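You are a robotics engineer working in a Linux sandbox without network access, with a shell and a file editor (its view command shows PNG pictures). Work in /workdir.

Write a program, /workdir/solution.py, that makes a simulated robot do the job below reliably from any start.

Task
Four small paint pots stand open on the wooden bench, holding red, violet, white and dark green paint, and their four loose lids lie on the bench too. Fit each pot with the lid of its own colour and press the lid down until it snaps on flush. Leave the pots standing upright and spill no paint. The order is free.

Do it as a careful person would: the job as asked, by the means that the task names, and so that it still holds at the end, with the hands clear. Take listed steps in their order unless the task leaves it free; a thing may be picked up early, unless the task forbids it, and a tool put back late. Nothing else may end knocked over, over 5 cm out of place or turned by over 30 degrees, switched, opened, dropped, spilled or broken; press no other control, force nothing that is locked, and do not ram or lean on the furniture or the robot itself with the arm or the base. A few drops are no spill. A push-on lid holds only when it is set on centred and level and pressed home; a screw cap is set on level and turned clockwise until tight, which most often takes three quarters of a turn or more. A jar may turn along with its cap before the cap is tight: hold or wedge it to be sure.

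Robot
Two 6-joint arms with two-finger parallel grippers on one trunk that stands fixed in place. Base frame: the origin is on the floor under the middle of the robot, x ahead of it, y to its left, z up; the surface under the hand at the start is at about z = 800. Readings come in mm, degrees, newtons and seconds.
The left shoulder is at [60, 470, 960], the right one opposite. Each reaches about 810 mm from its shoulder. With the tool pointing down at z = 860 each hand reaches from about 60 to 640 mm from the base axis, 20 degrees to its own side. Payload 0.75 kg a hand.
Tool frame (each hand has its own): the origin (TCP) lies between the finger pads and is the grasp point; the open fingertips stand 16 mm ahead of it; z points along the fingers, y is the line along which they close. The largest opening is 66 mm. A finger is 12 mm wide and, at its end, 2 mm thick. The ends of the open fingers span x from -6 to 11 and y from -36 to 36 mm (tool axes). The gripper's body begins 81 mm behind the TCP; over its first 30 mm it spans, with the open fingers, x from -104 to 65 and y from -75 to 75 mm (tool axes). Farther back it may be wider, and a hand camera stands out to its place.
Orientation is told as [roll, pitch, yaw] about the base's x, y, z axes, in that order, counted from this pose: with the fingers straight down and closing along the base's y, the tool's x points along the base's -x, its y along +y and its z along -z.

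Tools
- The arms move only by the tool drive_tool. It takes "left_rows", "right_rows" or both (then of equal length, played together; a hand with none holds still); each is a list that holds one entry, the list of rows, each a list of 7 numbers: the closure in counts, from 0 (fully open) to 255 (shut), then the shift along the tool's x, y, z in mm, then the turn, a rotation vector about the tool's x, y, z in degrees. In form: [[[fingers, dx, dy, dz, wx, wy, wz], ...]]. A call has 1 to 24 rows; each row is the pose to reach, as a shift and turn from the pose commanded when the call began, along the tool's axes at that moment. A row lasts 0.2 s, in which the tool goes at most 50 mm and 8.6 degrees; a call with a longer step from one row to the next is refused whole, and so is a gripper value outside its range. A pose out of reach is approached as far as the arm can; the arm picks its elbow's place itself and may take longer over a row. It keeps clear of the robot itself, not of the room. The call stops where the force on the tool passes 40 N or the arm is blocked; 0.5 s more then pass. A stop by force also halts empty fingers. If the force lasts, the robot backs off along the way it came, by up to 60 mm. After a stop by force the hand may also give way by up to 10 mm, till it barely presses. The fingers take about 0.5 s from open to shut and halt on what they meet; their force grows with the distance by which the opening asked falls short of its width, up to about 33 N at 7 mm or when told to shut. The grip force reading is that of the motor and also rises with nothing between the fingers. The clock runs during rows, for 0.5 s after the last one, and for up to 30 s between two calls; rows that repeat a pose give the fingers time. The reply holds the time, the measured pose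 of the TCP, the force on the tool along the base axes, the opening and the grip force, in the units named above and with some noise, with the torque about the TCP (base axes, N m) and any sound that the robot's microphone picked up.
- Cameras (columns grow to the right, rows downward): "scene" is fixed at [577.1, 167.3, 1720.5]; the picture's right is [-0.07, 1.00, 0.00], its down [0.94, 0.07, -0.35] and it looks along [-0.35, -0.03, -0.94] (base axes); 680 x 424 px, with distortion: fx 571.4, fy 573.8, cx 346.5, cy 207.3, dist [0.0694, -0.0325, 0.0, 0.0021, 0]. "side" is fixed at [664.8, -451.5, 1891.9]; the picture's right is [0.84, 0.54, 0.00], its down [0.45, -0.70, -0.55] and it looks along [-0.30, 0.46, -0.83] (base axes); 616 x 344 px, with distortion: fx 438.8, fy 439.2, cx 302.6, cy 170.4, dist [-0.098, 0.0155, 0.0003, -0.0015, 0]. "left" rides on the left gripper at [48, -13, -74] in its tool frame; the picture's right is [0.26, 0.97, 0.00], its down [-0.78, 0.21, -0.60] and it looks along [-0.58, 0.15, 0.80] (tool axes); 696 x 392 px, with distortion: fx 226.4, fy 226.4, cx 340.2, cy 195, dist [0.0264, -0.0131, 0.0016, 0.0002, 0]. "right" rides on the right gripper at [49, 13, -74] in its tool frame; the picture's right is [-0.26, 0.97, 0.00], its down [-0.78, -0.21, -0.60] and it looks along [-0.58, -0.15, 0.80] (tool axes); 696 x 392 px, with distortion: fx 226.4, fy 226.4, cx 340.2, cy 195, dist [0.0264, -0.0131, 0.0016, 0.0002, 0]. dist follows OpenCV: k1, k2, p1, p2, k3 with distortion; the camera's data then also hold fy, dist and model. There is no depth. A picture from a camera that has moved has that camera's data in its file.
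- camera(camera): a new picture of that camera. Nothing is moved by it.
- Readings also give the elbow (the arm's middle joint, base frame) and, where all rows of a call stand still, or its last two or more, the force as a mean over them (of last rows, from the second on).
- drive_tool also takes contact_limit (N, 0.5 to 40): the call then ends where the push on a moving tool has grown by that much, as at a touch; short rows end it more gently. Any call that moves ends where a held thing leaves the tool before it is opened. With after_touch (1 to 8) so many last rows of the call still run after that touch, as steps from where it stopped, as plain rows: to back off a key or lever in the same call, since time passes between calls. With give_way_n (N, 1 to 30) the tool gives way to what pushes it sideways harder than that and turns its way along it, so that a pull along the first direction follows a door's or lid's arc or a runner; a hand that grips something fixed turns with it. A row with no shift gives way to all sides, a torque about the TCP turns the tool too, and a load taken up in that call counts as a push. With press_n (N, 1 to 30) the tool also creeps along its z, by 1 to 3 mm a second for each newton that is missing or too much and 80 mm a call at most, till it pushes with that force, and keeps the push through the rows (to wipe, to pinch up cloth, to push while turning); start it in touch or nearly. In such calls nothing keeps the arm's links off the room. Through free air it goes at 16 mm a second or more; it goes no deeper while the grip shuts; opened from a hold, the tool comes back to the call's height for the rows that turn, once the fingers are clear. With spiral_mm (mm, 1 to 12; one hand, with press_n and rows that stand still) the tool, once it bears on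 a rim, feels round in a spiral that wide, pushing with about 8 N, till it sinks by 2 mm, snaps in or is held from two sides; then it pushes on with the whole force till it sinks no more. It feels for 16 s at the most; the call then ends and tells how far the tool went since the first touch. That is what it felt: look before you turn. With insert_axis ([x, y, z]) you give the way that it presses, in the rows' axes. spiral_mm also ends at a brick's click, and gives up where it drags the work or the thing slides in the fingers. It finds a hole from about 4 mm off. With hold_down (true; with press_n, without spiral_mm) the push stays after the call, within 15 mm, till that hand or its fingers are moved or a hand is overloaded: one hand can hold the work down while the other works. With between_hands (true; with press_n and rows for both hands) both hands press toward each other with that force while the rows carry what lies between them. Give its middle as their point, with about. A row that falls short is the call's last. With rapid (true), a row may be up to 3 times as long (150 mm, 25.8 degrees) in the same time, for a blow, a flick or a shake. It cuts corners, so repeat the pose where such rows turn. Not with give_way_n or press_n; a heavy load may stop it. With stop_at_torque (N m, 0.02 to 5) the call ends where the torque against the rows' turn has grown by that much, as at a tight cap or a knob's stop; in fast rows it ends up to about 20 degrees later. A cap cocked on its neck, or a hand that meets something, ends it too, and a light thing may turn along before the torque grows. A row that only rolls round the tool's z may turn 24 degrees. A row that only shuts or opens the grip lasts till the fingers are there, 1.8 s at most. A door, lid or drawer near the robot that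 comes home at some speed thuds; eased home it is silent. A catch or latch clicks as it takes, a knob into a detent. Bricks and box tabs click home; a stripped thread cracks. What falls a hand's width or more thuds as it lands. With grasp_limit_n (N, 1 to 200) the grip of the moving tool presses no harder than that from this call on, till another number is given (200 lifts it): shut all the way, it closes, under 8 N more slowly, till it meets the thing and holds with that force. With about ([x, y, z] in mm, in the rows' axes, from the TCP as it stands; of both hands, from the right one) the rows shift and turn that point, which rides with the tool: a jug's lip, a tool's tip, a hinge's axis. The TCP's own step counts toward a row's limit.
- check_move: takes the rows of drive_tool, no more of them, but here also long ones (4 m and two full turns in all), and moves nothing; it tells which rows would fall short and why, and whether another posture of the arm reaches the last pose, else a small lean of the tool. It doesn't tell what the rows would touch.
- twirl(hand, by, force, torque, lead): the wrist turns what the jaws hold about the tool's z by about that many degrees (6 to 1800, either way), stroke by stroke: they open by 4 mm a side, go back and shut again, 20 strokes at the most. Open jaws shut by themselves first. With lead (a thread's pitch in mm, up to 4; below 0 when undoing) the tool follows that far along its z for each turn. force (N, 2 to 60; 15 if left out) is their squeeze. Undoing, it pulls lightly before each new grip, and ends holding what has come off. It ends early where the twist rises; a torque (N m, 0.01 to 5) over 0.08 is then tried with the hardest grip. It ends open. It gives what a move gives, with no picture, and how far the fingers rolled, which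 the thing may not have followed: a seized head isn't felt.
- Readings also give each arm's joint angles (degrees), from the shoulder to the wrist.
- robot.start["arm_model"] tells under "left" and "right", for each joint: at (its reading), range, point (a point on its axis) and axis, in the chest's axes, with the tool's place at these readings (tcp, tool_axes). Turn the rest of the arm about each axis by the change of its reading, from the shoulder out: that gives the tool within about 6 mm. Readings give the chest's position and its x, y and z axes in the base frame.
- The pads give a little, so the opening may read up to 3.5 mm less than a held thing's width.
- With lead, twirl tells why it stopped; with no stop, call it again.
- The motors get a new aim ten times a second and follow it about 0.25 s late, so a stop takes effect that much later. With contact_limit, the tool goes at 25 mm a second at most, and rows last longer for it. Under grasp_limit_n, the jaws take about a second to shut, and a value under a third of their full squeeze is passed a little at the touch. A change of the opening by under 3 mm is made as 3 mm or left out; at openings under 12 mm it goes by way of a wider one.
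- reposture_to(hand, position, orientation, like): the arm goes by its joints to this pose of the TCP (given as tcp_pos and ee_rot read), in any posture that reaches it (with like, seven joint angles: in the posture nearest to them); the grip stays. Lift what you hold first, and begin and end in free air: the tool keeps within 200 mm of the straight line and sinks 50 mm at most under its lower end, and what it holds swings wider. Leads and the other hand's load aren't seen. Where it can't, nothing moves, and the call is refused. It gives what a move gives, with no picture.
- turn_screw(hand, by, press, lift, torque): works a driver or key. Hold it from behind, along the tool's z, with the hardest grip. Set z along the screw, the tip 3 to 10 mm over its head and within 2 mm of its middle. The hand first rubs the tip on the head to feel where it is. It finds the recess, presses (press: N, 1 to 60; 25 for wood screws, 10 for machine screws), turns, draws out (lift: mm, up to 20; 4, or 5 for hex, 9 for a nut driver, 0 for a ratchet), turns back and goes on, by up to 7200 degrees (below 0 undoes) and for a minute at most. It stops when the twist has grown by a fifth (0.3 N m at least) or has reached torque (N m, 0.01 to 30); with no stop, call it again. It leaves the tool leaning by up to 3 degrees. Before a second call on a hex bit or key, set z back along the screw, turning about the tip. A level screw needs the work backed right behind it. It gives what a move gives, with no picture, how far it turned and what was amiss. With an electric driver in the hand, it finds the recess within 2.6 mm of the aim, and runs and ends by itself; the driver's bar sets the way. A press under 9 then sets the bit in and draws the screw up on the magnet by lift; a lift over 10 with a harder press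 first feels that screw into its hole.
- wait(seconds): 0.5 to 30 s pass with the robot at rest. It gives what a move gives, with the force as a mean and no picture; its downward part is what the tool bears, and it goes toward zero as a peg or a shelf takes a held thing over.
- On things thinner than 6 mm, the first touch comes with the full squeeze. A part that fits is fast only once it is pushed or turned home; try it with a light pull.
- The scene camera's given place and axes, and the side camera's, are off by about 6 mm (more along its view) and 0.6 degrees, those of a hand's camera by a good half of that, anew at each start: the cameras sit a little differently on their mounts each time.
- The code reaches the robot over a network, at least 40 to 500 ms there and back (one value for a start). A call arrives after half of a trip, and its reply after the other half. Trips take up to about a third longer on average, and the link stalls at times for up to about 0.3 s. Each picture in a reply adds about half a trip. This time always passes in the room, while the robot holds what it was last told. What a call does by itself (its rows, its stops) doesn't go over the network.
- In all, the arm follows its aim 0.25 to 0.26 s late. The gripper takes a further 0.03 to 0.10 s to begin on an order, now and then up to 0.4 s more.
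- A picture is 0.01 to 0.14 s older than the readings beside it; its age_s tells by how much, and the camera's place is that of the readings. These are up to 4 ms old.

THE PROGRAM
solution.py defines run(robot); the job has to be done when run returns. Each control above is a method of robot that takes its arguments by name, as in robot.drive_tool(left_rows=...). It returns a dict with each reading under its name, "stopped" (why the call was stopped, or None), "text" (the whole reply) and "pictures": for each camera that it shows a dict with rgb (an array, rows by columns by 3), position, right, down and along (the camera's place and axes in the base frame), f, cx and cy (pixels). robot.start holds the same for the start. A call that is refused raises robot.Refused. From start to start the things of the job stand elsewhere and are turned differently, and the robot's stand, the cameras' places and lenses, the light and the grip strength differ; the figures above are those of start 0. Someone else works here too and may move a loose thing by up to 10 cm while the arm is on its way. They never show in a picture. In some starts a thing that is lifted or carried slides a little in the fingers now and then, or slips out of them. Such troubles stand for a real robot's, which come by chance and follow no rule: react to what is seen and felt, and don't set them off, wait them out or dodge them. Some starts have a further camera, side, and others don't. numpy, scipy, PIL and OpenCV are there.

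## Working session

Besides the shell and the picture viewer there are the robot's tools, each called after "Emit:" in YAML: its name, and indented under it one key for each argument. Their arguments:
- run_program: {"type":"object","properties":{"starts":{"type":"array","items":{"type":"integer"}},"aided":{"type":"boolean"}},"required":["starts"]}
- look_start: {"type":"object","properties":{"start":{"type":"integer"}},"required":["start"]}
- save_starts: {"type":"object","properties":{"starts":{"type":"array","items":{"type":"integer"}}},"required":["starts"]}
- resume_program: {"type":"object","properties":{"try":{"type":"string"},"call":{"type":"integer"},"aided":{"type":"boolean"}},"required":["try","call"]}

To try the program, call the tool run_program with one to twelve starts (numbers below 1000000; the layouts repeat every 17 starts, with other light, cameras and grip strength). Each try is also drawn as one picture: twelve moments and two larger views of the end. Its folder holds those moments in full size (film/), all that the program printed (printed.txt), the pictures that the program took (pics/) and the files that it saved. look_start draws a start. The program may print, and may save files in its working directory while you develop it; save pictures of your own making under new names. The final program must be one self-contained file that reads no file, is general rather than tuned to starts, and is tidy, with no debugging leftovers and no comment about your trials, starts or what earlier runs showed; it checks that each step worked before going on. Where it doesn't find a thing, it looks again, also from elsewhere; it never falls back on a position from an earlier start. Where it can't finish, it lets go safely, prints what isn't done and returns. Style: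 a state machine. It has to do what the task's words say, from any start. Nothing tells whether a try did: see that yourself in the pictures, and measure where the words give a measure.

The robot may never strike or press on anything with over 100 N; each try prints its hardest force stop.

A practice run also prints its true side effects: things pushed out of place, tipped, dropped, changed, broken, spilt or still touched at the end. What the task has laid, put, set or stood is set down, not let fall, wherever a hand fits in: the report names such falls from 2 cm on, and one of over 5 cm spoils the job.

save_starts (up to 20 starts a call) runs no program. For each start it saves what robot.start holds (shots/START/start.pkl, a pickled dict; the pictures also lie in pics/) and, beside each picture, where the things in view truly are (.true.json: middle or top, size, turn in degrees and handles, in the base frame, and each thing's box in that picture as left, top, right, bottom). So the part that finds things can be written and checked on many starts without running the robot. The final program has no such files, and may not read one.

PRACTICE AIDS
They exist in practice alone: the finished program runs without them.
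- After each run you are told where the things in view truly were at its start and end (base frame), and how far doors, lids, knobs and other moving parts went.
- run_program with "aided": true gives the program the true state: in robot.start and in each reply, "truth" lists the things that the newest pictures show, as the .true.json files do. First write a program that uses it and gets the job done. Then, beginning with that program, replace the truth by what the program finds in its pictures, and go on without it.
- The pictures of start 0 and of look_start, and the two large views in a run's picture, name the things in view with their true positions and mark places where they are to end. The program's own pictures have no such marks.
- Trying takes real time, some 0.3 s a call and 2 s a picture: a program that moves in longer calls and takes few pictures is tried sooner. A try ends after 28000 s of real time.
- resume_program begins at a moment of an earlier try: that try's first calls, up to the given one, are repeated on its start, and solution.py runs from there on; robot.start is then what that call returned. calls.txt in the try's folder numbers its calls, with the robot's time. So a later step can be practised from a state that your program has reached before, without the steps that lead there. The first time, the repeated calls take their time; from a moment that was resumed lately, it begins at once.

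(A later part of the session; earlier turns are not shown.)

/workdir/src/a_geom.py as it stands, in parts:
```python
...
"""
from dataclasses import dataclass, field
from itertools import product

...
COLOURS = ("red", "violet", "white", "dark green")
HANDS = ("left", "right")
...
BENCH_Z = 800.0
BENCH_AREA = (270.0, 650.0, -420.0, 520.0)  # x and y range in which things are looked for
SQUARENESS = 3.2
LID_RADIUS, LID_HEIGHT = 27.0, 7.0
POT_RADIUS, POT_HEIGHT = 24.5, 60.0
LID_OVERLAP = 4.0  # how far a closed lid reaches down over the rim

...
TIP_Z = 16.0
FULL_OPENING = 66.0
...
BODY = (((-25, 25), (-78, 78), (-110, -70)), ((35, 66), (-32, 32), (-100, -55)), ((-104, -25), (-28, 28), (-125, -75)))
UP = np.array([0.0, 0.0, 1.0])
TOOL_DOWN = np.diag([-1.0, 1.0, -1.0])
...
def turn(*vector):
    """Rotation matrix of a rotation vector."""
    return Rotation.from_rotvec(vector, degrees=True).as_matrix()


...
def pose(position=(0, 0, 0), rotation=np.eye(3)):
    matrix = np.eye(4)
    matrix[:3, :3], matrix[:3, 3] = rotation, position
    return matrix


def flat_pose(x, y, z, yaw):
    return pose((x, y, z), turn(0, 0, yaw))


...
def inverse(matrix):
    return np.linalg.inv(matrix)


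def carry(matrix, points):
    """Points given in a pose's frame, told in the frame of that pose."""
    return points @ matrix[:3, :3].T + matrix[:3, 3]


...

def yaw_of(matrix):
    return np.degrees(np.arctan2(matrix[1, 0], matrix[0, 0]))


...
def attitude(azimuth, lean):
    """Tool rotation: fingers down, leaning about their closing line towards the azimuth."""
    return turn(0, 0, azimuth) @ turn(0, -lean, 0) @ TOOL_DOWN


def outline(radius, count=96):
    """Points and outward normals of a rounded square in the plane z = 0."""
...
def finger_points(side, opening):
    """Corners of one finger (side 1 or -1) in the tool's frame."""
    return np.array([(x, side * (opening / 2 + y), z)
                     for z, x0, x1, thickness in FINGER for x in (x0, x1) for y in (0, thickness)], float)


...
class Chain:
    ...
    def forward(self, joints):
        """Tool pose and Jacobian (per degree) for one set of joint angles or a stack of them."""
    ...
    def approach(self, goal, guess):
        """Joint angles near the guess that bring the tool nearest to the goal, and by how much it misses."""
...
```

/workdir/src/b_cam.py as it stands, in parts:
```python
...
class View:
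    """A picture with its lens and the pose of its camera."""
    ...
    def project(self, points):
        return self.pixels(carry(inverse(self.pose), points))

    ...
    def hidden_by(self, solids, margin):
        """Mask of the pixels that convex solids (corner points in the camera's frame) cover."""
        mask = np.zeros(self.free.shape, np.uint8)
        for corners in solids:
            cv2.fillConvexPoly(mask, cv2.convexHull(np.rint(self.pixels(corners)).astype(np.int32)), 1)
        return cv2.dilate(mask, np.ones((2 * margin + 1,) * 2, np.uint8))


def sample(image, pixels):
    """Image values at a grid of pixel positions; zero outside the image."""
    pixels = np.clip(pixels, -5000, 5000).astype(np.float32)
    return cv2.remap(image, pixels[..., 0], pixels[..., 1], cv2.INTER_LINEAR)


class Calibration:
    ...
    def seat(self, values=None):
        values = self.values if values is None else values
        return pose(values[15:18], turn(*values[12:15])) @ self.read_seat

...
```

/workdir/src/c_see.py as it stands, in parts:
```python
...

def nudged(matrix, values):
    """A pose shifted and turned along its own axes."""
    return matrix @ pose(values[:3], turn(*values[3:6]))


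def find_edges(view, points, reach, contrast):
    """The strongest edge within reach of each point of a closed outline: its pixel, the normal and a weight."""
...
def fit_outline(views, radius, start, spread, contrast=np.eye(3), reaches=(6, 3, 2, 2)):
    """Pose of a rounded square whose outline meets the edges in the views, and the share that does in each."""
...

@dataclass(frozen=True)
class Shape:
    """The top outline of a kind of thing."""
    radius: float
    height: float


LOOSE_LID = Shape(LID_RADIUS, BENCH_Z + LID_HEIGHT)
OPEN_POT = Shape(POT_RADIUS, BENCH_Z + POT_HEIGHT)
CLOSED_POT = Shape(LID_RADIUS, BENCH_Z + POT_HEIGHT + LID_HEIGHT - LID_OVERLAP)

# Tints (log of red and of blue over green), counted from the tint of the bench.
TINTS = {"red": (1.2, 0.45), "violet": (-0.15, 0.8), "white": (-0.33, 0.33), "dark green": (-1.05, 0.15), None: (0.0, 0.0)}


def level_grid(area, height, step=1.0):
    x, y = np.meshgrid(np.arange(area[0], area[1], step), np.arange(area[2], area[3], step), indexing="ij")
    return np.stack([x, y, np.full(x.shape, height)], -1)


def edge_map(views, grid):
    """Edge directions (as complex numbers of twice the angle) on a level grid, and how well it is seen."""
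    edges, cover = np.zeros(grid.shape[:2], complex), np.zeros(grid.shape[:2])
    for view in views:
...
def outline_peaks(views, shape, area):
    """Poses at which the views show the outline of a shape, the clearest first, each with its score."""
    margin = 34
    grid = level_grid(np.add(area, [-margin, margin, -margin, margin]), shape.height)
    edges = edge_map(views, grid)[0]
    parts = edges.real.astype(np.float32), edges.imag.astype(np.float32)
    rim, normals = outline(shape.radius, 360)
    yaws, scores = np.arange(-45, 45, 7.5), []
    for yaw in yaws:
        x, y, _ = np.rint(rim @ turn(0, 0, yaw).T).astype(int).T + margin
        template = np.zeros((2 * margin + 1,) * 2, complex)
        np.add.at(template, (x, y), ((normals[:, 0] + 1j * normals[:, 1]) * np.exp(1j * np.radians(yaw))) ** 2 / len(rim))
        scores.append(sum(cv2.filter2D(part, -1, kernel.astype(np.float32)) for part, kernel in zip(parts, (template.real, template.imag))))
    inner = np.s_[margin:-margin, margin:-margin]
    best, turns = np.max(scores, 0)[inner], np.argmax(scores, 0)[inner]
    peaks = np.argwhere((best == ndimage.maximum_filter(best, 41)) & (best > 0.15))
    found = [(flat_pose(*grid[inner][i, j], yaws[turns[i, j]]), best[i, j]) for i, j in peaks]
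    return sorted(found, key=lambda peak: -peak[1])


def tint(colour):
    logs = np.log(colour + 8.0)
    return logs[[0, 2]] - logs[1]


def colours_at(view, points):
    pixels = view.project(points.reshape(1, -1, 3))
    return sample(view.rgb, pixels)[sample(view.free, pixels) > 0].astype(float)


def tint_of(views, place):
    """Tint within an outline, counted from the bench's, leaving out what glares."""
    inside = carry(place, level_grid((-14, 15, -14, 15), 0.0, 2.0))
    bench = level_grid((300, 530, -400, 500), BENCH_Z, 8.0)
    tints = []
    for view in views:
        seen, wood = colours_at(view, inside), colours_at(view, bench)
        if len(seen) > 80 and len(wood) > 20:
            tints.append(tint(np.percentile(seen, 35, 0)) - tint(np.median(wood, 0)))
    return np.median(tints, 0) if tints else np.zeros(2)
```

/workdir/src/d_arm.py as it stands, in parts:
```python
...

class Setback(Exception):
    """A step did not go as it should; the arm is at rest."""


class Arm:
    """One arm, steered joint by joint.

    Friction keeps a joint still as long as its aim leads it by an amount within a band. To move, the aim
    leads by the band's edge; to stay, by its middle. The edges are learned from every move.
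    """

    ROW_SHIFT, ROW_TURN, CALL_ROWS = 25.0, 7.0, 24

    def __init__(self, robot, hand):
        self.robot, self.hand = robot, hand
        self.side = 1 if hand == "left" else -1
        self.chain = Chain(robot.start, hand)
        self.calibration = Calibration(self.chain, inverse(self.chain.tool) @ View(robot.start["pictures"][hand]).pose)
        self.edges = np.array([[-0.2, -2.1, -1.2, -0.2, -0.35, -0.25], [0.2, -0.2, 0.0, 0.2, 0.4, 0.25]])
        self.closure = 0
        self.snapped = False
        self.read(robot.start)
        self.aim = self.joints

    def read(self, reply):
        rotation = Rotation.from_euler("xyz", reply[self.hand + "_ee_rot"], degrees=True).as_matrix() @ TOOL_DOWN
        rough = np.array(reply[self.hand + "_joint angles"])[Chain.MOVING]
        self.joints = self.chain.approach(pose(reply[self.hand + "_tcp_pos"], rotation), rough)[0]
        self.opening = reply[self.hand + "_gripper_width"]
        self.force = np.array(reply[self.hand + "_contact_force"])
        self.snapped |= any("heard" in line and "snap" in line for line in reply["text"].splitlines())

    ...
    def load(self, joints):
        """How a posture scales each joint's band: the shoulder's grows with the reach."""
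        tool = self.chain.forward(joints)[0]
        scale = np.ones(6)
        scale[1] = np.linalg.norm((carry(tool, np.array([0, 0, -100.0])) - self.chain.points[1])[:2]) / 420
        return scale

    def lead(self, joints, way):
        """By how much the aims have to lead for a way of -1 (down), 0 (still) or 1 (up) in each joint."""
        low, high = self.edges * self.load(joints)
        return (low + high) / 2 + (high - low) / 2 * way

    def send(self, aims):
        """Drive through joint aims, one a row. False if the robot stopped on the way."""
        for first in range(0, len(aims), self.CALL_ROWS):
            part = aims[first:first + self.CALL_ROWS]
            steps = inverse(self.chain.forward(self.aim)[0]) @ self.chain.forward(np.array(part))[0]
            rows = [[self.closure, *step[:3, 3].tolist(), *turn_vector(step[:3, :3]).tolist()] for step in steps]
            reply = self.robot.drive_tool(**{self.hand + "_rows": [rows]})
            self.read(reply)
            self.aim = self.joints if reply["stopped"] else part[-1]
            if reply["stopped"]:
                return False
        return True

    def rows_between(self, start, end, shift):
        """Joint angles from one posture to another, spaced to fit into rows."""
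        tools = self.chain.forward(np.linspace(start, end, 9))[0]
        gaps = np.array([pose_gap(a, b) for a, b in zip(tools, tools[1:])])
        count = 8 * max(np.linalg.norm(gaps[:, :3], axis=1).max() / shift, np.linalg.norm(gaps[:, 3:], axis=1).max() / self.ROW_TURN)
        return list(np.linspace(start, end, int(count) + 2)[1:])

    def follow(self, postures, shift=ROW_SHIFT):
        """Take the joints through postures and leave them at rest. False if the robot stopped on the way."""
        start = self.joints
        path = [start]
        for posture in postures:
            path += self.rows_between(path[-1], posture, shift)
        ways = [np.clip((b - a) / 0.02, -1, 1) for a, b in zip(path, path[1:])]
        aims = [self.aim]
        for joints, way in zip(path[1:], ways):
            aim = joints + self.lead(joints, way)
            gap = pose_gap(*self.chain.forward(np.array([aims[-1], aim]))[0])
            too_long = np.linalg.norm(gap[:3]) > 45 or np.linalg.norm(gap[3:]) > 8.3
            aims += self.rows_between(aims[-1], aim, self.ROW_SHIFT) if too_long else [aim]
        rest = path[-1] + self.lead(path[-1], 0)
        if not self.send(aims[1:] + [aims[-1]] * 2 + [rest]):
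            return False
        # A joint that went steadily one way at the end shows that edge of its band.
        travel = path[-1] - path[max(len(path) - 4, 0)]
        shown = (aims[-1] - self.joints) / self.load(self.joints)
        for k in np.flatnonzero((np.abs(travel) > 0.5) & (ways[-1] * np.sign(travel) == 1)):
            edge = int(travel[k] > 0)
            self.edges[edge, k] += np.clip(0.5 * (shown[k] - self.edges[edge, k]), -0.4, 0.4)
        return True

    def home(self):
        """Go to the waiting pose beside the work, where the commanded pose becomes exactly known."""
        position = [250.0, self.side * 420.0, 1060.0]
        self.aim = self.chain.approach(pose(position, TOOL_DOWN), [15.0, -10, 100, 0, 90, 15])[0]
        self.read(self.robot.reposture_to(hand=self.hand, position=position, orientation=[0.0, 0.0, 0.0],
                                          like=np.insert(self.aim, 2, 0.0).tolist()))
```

```bash
cd /workdir; python3 - <<'E'
s=open('src/a_geom.py').read()
s=s.replace("SQUARENESS = 3.2\nLID_RADIUS, LID_HEIGHT = 27.0, 7.0\nPOT_RADIUS, POT_HEIGHT = 24.5, 60.0\nLID_OVERLAP = 4.0","SQUARENESS = 3.3\nLID_RADIUS, LID_HEIGHT = 26.9, 7.0\nPOT_RADIUS, POT_HEIGHT = 24.4, 59.6\nLID_OVERLAP = 3.6")
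s=s.replace("from dataclasses import dataclass, field\n","from collections import Counter\nfrom dataclasses import dataclass\n")
s=s.replace('''def carry(matrix''','''def nudged(matrix, values):
    """A pose shifted and turned along its own axes."""
    return matrix @ pose(values[:3], turn(*values[3:6]))


def carry(matrix''')
s=s.replace('''def yaw_of(''','''def distance(first, second):
    """How far two poses lie apart, seen from above."""
    return np.linalg.norm(first[:2, 3] - second[:2, 3])


def yaw_of(''')
open('src/a_geom.py','w').write(s)
s=open('src/c_see.py').read()
s=s.replace('''def nudged(matrix, values):
    """A pose shifted and turned along its own axes."""
    return matrix @ pose(values[:3], turn(*values[3:6]))


''','')
a=s.index('@dataclass(frozen=True)'); b=s.index('def level_grid')
s=s[:a]+'''@dataclass(frozen=True)
class Shape:
    """The top outline of a kind of thing."""
    name: str
    radius: float
    height: float
    shade: float  # how much of its contrast in brightness counts, beside that in colour

    @property
    def contrast(self):
        return np.eye(3) - (1 - self.shade) / 3


LOOSE_LID = Shape("lid", LID_RADIUS, BENCH_Z + LID_HEIGHT, 1.0)
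OPEN_POT = Shape("pot", POT_RADIUS, BENCH_Z + POT_HEIGHT, 0.15)
LIDDED_POT = Shape("lidded pot", LID_RADIUS, BENCH_Z + POT_HEIGHT + LID_HEIGHT - LID_OVERLAP, 1.0)

# Tints (log of red and of blue over green), counted from the tint of the bench.
TINTS = {"red": (0.95, 0.2), "violet": (-0.11, 0.68), "white": (-0.28, 0.24), "dark green": (-0.9, 0.07), None: (0.0, -0.05)}
LEVEL = [9, 9, 0.2, 0.01, 0.01, 9]  # how far a fit may move a thing that stands on the bench


'''+s[b:]
s=s.replace("best > 0.15","best > 0.42")
s+='''

def find_things(views, area):
    """The lids and pots that the views show in an area, as {(shape, colour): (pose, score)}."""
    peaks = [(shape, place, score) for shape in (OPEN_POT, LIDDED_POT, LOOSE_LID) for place, score in outline_peaks(views, shape, area)]
    # The paint in a pot can pass for a lid on the bench, so pots go first.
    peaks.sort(key=lambda peak: -peak[2] - 0.2 * (peak[0] is not LOOSE_LID))
    found = {}
    for shape, place, score in peaks:
        seen = tint_of(views, place)
        colour = min(TINTS, key=lambda name: np.linalg.norm(seen - TINTS[name]))
        if colour and (shape, colour) not in found and all(distance(place, other) > 42 for other, _ in found.values()):
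            found[shape, colour] = place, score
    return found


def around(place, reach):
    x, y = np.rint(place[:2, 3])
    return x - reach, x + reach, y - reach, y + reach


def in_sight(view, place, radius):
    """The share of an outline that lies in a view and is not hidden by the hand."""
    return sample(view.free, view.project(carry(place, outline(radius + 3, 32)[0]))[None]).mean()


def measure(views, shape, place):
    """Exact pose of a standing thing near a guess, or None unless every view that should show it does."""
    views = [view for view in views if in_sight(view, place, shape.radius) > 0.5]
    if not views:
        return None
    place, shares = fit_outline(views, shape.radius, place, LEVEL, shape.contrast)
    agreed = all(share > 0.42 * in_sight(view, place, shape.radius) for view, share in zip(views, shares))
    return place if agreed else None


def find_held_lid(view, guess):
    """Pose of a lid between the fingers, where it can slide along its x and z and pivot about its y; or None."""
    rim, normals = outline(LID_RADIUS, 64)
    rings = np.array([rim + offset * normals for offset in (1.0, -1.2, -4.5)])  # outside, pale band, top
    slides = np.array(list(product(np.arange(-14, 14.1, 1.0), [-1.0, 0.0, 1.0], np.arange(-7, 7.1, 1.0))))
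    grey = cv2.GaussianBlur(view.rgb.astype(np.float32).mean(2), (0, 0), 0.8)
    best, best_score = None, 0.0
    for pivot in np.arange(-36, 37, 3.0):
        pixels = view.project(carry(guess, rings[:, None] @ turn(0, pivot, 0).T + slides[:, None]))
        outside, band, top = (sample(grey, ring) for ring in pixels)
        scores = ((np.tanh((band - outside) / 12) + np.tanh((band - top) / 12)) * sample(view.free, pixels[0])).mean(1) / 2
        if scores.max() > best_score:
            best, best_score = nudged(guess, [*slides[scores.argmax()], 0, pivot, 0]), scores.max()
    if best is None:
        return None
    place, shares = fit_outline([view], LID_RADIUS, best, [3, 3, 3, 2, 5, 5], reaches=(4, 3, 2, 2))
    return place if shares[0] > 0.4 else None


def clutter(views, place):
    """The share of the spots beside a lid, where the fingertips come down along its y, that is not bare bench."""
    spots = np.concatenate([level_grid((-10, 11, side * 34 - 5, side * 34 + 6), -4.0, 1.5) for side in (1, -1)])
    shares = []
    for view in views:
        seen, wood = colours_at(view, carry(place, spots)), bench_colour(view)
        if len(seen) > 150 and wood is not None:
            shares.append(np.mean(np.linalg.norm(tint(seen) - tint(wood), axis=1) > 0.2))
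    return np.median(shares) if shares else 0.0
'''
s=s.replace('''    return logs[[0, 2]] - logs[1]''','''    return logs[..., [0, 2]] - logs[..., [1]]''')
a=s.index('def tint_of'); b=s.index('def find_things')
s=s[:a]+'''def bench_colour(view):
    wood = colours_at(view, level_grid((300, 530, -400, 500), BENCH_Z, 8.0))
    return np.median(wood, 0) if len(wood) > 20 else None


def tint_of(views, place):
    """Tint within an outline, counted from the bench's; darker pixels are preferred, as they do not glare."""
    inside = carry(place, level_grid((-14, 15, -14, 15), 0.0, 2.0))
    tints = []
    for view in views:
        seen, wood = colours_at(view, inside), bench_colour(view)
        if len(seen) > 80 and wood is not None:
            tints.append(tint(np.percentile(seen, 35, 0)) - tint(wood))
    return np.median(tints, 0) if tints else np.zeros(2)


'''+s[b:]
open('src/c_see.py','w').write(s)

s=open('src/d_arm.py').read()
a=s.index('    def follow(self')
s=s[:a]+'''    def follow(self, postures, shift=ROW_SHIFT):
        """Take the joints through postures and leave them at rest. False if the robot stopped on the way."""
        path = [self.joints]
        for posture in postures:
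            path += self.rows_between(path[-1], posture, shift)
        ways = [np.clip((b - a) / 0.02, -1, 1) for a, b in zip(path, path[1:])]
        aims = [joints + self.lead(joints, way) for joints, way in zip(path[1:], ways)]
        if not self.send(aims + [aims[-1]] * 2 + [path[-1] + self.lead(path[-1], 0)]):
            return False
        # A joint that went steadily one way at the end shows that edge of its band.
        travel = path[-1] - path[max(len(path) - 4, 0)]
        shown = (aims[-1] - self.joints) / self.load(self.joints)
        for k in np.flatnonzero((np.abs(travel) > 0.5) & (ways[-1] * np.sign(travel) == 1)):
            edge = int(travel[k] > 0)
            self.edges[edge, k] += np.clip(0.3 * (shown[k] - self.edges[edge, k]), -0.2, 0.2)
        return True

    def move(self, postures, shift=ROW_SHIFT):
        """Follow postures through free air. Friction alone can set off a force stop, so one is not final."""
        for _ in range(3):
            if self.follow(postures, shift):
                return
            nearest = np.argmin([np.abs(posture - self.joints).max() for posture in postures])
            postures = postures[min(nearest + 1, len(postures) - 1):]
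        raise Setback("the arm is blocked")

    def swung(self, joints, height):
        """Posture in which the shoulder alone has taken the tool so much higher."""
        goal = self.calibration.tool(joints)[2, 3] + height
        joints = joints.copy()
        for _ in range(3):
            joints[1] += (goal - self.calibration.tool(joints)[2, 3]) / self.chain.forward(joints)[1][2, 1]
        return joints

    def raised(self, joints, height):
        """Posture with the tool straight above its place; it tips with the shoulder, so the elbow stays bent."""
        swung = self.swung(joints, height)
        goal = pose(self.calibration.tool(joints)[:3, 3] + height * UP, self.calibration.tool(swung)[:3, :3])
        straight = self.calibration.joints_for(goal, swung)
        return swung if straight is None else straight

    def shortfall(self, joints):
        """By how much a posture is too low to travel over the pots."""
        return max(TRAVEL_Z - self.calibration.tool(joints)[2, 3], 0.0)

    def rise(self):
        height = self.shortfall(self.joints)
        if height > 8:
            self.move([self.raised(self.joints, height * part) for part in (0.1, 0.3, 0.6, 1.0)], 15)

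    def travel(self, goal):
        """Go up, across and straight down to a posture."""
        self.rise()
        height = self.shortfall(goal)
        above = self.raised(goal, height)
        self.move([self.swung(joints, self.shortfall(joints)) for joints in np.linspace(self.joints, above, 7)[1:]])
        if height > 1:
            self.move([self.raised(goal, height * part) for part in (0.6, 0.3, 0.0)], 12)

    def bear(self, posture, force, rows):
        """Aim at a posture and, on top, for a downward force, each joint taking its share. False on a stop."""
        torques = -force * self.chain.forward(posture)[1][2] * 180 / np.pi / 1000
        way = np.eye(6)[1] * np.sign(torques[1] or 1.0)
        aim = posture + self.lead(posture, way) + torques / self.STIFFNESS
        return self.send(list(np.linspace(self.aim, aim, rows + 1)[1:]) + [aim] * 2)

    def relax(self):
        """Stop pushing."""
        self.send([self.joints + self.lead(self.joints, 0)] * 2)

    def set_fingers(self, closure):
        self.closure = closure
        self.send([self.aim] * 3)

    def home(self):
        """Go to the waiting pose beside the work, where the commanded pose becomes exactly known."""
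        self.rise()
        position = [250.0, self.side * 420.0, 1060.0]
        self.aim = self.chain.approach(pose(position, TOOL_DOWN), [15.0, -10, 100, 0, 90, 15])[0]
        self.read(self.robot.reposture_to(hand=self.hand, position=position, orientation=[0.0, 0.0, 0.0],
                                          like=np.insert(self.aim, 2, 0.0).tolist()))
        self.at_home = True

    def joints_for(self, tool):
        """Posture for a pose of the tool, within the joints' ranges; or None."""
        bearing = np.degrees(np.arctan2(*(tool[:2, 3] - self.chain.points[1, :2])[::-1]))
        azimuth = np.degrees(np.arctan2(-tool[0, 1], tool[1, 1]))
        roll = (self.side * (azimuth - bearing) + 180) % 360 - 180
        joints = self.calibration.joints_for(tool, [-self.side * bearing, 25, 65, 0, 75, roll])
        low, high = self.chain.limits
        return joints if joints is not None and np.all((joints > low + 8) & (joints < high - 8)) else None

    def mask_hand(self, view, grip=None):
        """Mark what the fingers hide in a view, and what a lid with that pose in the tool's frame hides."""
        solids = [finger_points(side, self.opening) for side in (1, -1)]
        if grip is not None:
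            rim = outline(LID_RADIUS + 1, 24)[0]
            solids.append(carry(grip, np.r_[rim, rim - LID_HEIGHT * UP]))
        view.free = 1 - view.hidden_by([carry(inverse(self.calibration.seat()), solid) for solid in solids], 4)

    def look(self):
        """A picture from the hand. If it holds a lid, the lid is found anew between the fingers."""
        view = View(self.robot.camera(camera=self.hand)["pictures"][self.hand])
        view.joints = self.chain.approach(view.pose @ inverse(self.calibration.read_seat), self.joints)[0]
        tool = self.calibration.tool(view.joints)
        view.pose = tool @ self.calibration.seat()
        self.mask_hand(view)
        if self.grip is not None:
            lid = find_held_lid(view, tool @ self.grip) if self.opening > 2 * LID_RADIUS - 8 else None
            if lid is None:
                raise Setback("the lid is not seen between the fingers")
            self.grip = inverse(tool) @ lid
            self.mask_hand(view, self.grip)
        self.last_view = view
        return view
'''
s=s.replace('''        """Drive through joint aims, one a row. False if the robot stopped on the way."""
        for first in range(0, len(aims), self.CALL_ROWS):
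            part = aims[first:first + self.CALL_ROWS]
''','''        """Drive through joint aims, a row for each and more where they lie far apart. False on a stop."""
        spaced = [self.aim]
        for aim in aims:
            spaced += self.rows_between(spaced[-1], aim, 45.0, 8.2)
        self.at_home = False
        for first in range(1, len(spaced), self.CALL_ROWS):
            part = spaced[first:first + self.CALL_ROWS]
''').replace("def rows_between(self, start, end, shift):","def rows_between(self, start, end, shift, angle=ROW_TURN):").replace(".max() / self.ROW_TURN)",".max() / angle)")
s=s.replace('''25.0, 7.0, 24
''','''25.0, 7.0, 24
    STIFFNESS = np.array([3.0, 4.5, 2.0, 0.6, 0.6, 0.3])  # N m for each degree by which an aim leads
''').replace('''        self.snapped = False
''','''        self.grip = None  # pose of the held lid in the tool's frame
        self.snapped = False
        self.at_home = False
        self.last_view = None
''').replace('''class Setback''','''TRAVEL_Z = 915.0


class Setback''')
open('src/d_arm.py','w').write(s)
E
cat > src/e_plan.py <<'E'


# ---------------------------------------------------------------- planning

LEANS = (0, 8, 16, 24, 30, 36, 42, -12, -24, -34)

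# x, y, z, azimuth, lean and bank of the left hand's survey poses; the right hand's are their mirror images.
SURVEY = ((380, 230, 1030, 0, 0, 0), (420, 310, 980, 0, 18, 0), (410, 260, 980, 25, 0, 0), (420, 230, 980, 0, 0, 15),
          (380, 180, 960, 0, -8, 0), (400, 170, 980, 10, 5, -15), (440, 140, 990, -10, 15, 0), (380, 120, 990, -45, 0, 0),
          (470, 80, 960, -40, 25, 0), (430, 220, 970, -105, 0, 0))
SECOND_SURVEY = ((320, 90, 1010, -20, 0, 0), (310, 330, 1010, 0, -10, 0), (450, 460, 1030, 0, 0, 0), (520, 300, 1000, 20, 10, 0),
                 (490, 170, 980, -60, 15, 0), (420, 30, 980, -50, 22, 0), (380, 160, 1000, 70, 0, 0))


def survey_postures(arm, poses):
    tools = [pose((x, arm.side * y, z), attitude(arm.side * azimuth, lean) @ turn(arm.side * bank, 0, 0))
             for x, y, z, azimuth, lean, bank in poses]
    return [joints for joints in map(arm.joints_for, tools) if joints is not None and joints[2] > 35]


def planned_grip(lean):
    """Pose of a lid in the tool's frame when leaning fingers take it with their lowest corners on the bench."""
    contact = np.array([1 + lean / 12, 0, TIP_Z - LID_HEIGHT / 2 + abs(lean) / 20])
    rotation = attitude(0, lean)
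    return inverse(pose(-LID_HEIGHT / 2 * UP - rotation @ contact, rotation))


def hand_points():
    """Points all over the open gripper, in the tool's frame."""
    boxes = [point for box in BODY for point in product(*(np.linspace(low, high, 2 + (high - low) // 15) for low, high in box))]
    return np.vstack([boxes, finger_points(1, FULL_OPENING), finger_points(-1, FULL_OPENING)])


HAND_POINTS = hand_points()


def clearance(tool, pots):
    """Least gap between the gripper and the pots."""
    points = carry(tool, HAND_POINTS)
    gaps = [np.maximum(np.linalg.norm(points[:, :2] - pot[:2, 3], axis=1) - LID_RADIUS - 2, points[:, 2] - LIDDED_POT.height).min()
            for pot in pots]
    return min(gaps, default=np.inf)


@dataclass
class Station:
    """A posture that brings a held lid to a pose, and how awkward it is."""
    joints: np.ndarray
    lid: np.ndarray
    cost: float


def best_station(arm, grip, place, pots, side_cost=lambda lid: 0.0):
    """The easiest of the four ways in which a hand can bring a lid to a place; or None."""
    stations = []
    for quarter in range(4):
        lid = place @ pose(rotation=turn(0, 0, 90 * quarter))
        tool = lid @ inverse(grip)
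        joints = arm.joints_for(tool)
        gap = clearance(tool, pots)
        if joints is not None and joints[2] > 15 and gap > 4:
            strain = np.maximum([(60 - joints[2]) / 12, abs(joints[3]) / 40, (abs(joints[5]) - 60) / 80, (20 - gap) / 8], 0)
            stations.append(Station(joints, lid, (strain ** 2).sum() + side_cost(lid)))
    return min(stations, key=lambda station: station.cost, default=None)


def on_top(pot):
    """Pose of a lid that closes a pot."""
    return flat_pose(*pot[:2, 3], LIDDED_POT.height, yaw_of(pot))


def lookouts(arm, joints, place, shape):
    """Postures above a working posture that show a thing well: from one side, from the other and from the middle."""
    working = arm.calibration.tool(joints)
    frame = turn(0, 0, np.degrees(np.arctan2(-working[0, 1], working[1, 1])))
    trial = copy(arm.last_view)
    arm.mask_hand(trial, arm.grip)
    postures = []
    for sideways in (40, -40, 0):
        options = []
        for ahead, height, tip in product((-50, -25, 0, 20), (0, 25, 50), (0, 10, 20)):
            position = np.r_[place[:2, 3], TRAVEL_Z + height] + frame @ [ahead, sideways, 0]
            tool = pose(position, working[:3, :3] @ turn(0, tip, 0))
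            trial.pose = tool @ arm.calibration.seat()
            sight = trial.pose[:3, 3] - place[:3, 3]
            options.append((in_sight(trial, place, shape.radius + 3) ** 3 * sight[2] / np.linalg.norm(sight) ** 1.5, tool))
        for _, tool in sorted(options, key=lambda option: -option[0]):
            posture = arm.joints_for(tool)
            if posture is not None and posture[2] > min(joints[2] - 4, 50) and abs(posture[5] - joints[5]) < 90:
                postures.append(posture)
                break
    return postures or [arm.raised(joints, arm.shortfall(joints) + 20)]
E
sed -i 's/^from dataclasses import dataclass$/from copy import copy\nfrom dataclasses import dataclass/' src/a_geom.py
cat > dev/t11.py <<'E'
from lib import *
st=pickle.load(open('/workdir/shots/0/start.pkl','rb'))
class R: start=st
A=[Arm(R,h) for h in HANDS]
for a in A: a.last_view=View(st['pictures'][a.hand]); print(np.array(survey_postures(a,SURVEY))[:,2],np.array(survey_postures(a,SECOND_SURVEY))[:,2])
LY=pickle.load(open('lay.pkl','rb'))
for k,l in sorted(LY.items()):
    s=f'{k:2d}'
    for c in COLOURS:
        t=time.time()
        P={n:flat_pose(*p[:2],859.6 if 'paint' in n else 807,y) for n,(p,y) in l.items()}
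        pots=[P[n] for n in P if 'paint pot' in n]; oth=[P[n] for n in P if 'paint pot' in n and c not in n]; best=None
        for a in A:
            for lean in LEANS:
                g=planned_grip(lean); p=best_station(a,g,P[c+' pot lid'],pots); q=p and best_station(a,g,on_top(P[c+' paint pot']),oth)
                if q:
                    cost=p.cost+q.cost+abs(lean)/20+1.5*(lean<0)
                    if not best or cost<best[0]: best=(cost,a,lean,p,q)
        cost,a,lean,p,q=best; a.grip=planned_grip(lean); a.opening=53; lo=lookouts(a,q.joints,P[c+' paint pot'],OPEN_POT); v=copy(a.last_view); a.mask_hand(v,a.grip); vis=[]
        for j in lo: v.pose=a.calibration.tool(j)@a.calibration.seat(); d=v.pose[:3,3]-P[c+' paint pot'][:3,3]; vis.append(f'{in_sight(v,P[c+" paint pot"],24.5)*10:.0f}/{np.degrees(np.arccos(d[2]/np.linalg.norm(d))):.0f}')
        s+=f' | {a.hand[0]} {lean} c{cost:.1f} e{p.joints[2]:.0f},{q.joints[2]:.0f} '+' '.join(vis)
    print(s,round(time.time()-t,1))
E
cd dev; python3 t11.py
```

```text
[ 85.76 109.09  91.49  92.89  82.02  69.37  76.33  70.45  75.04  82.28] [ 71.66 108.2   88.26  72.6   71.84  67.43  78.12]
[ 85.71 109.05  91.43  92.84  81.96  69.28  76.26  70.38  74.96  82.2 ] [ 71.58 108.16  88.23  72.53  71.77  67.35  78.02]
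 0 | l 0 c0.0 e95,114 8/13 7/25 6/27 | l 0 c0.0 e115,79 8/13 7/25 6/27 | r 24 c2.0 e97,56 8/36 7/39 7/34 | r 16 c1.3 e55,78 9/28 7/33 8/13 1.2
 2 | l 0 c0.0 e84,97 8/13 7/25 6/27 | l 0 c0.4 e108,52 8/15 2/41 5/33 | r 0 c0.2 e93,54 7/25 5/33 | r 0 c0.0 e61,99 7/25 8/13 6/27 1.1
 3 | l 0 c0.0 e71,86 8/13 7/25 6/27 | l 8 c0.4 e105,61 7/24 6/29 5/23 | r 0 c2.3 e103,78 7/25 8/15 6/27 | r 0 c0.0 e77,112 7/25 8/13 6/27 1.1
 4 | l 0 c0.3 e84,115 8/13 7/25 6/27 | l 0 c0.7 e108,73 8/15 7/25 6/27 | r 30 c3.3 e68,54 6/44 8/42 10/36 | r 0 c0.0 e61,99 7/25 8/13 6/27 1.2
 5 | l 0 c0.0 e71,109 8/13 7/25 6/27 | l 0 c1.2 e100,53 4/24 3/37 5/33 | r 0 c0.2 e103,54 8/13 5/33 | r 0 c0.0 e77,83 7/25 8/13 6/27 1.2
 6 | l 0 c0.0 e71,88 8/13 7/25 6/27 | l 0 c0.3 e99,53 7/25 5/33 | r 24 c2.1 e118,61 10/31 9/34 8/31 | r 0 c0.0 e77,72 7/25 8/15 6/27 0.9
 7 | l 0 c0.0 e85,111 8/13 7/25 6/27 | l 0 c0.5 e105,62 1/39 7/25 6/27 | r 42 c10.7 e98,35 8/55 10/43 10/48 | r 30 c2.4 e55,58 10/39 8/42 10/36 1.2
 8 | l 0 c0.0 e84,107 8/13 7/25 6/27 | l 8 c0.7 e113,74 8/21 8/21 8/14 | r 8 c0.5 e99,80 8/21 8/21 8/14 | r 0 c0.0 e61,90 7/25 8/13 6/27 0.9
 9 | l 0 c0.0 e71,88 8/13 7/25 6/27 | l 16 c1.3 e110,54 6/35 7/32 5/30 | r 0 c1.6 e103,70 7/25 8/13 6/27 | r 0 c0.0 e77,108 7/25 8/13 6/27 0.9
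10 | l 0 c0.0 e73,99 8/13 7/25 6/27 | l 0 c0.0 e97,59 6/20 4/29 5/33 | r 30 c3.3 e104,51 10/39 8/43 10/36 | r 16 c0.9 e63,60 6/38 7/33 6/27 1.5
11 | l 0 c0.0 e95,98 8/13 7/25 6/27 | l 0 c0.0 e115,62 8/15 3/37 6/27 | r 24 c5.6 e97,62 10/31 7/40 8/27 | r 16 c1.2 e55,113 9/28 8/13 8/13 1.0
12 | l 0 c0.0 e84,75 8/15 7/25 6/27 | l 8 c0.5 e113,57 3/36 7/29 4/27 | r 16 c2.7 e104,50 0/43 7/33 5/30 | r 0 c0.0 e61,105 7/25 8/13 6/27 1.8
13 | l 0 c0.0 e85,85 8/13 7/25 6/27 | l 0 c0.0 e104,66 5/24 7/25 6/27 | l 36 c3.7 e53,77 10/35 10/42 10/45 | r 24 c1.9 e60,95 10/31 9/34 8/27 0.7
14 | l 0 c0.0 e84,86 8/13 7/25 6/27 | l 8 c0.5 e113,59 8/21 0/45 5/23 | r 8 c0.8 e99,53 6/29 3/36 4/37 | r 0 c0.0 e61,93 7/25 8/13 6/27 1.8
15 | l 0 c0.0 e84,98 8/13 7/25 6/27 | l 0 c0.0 e108,78 8/13 7/25 6/27 | r 16 c2.0 e81,60 7/32 7/33 6/27 | r 0 c0.0 e61,101 7/25 8/13 6/27 1.0
16 | l 0 c0.4 e95,92 8/13 7/25 6/27 | l 0 c0.0 e115,70 5/24 7/25 6/27 | l 30 c3.9 e60,87 8/42 10/22 10/36 | r 16 c1.0 e64,87 9/28 8/13 8/13 1.0
```

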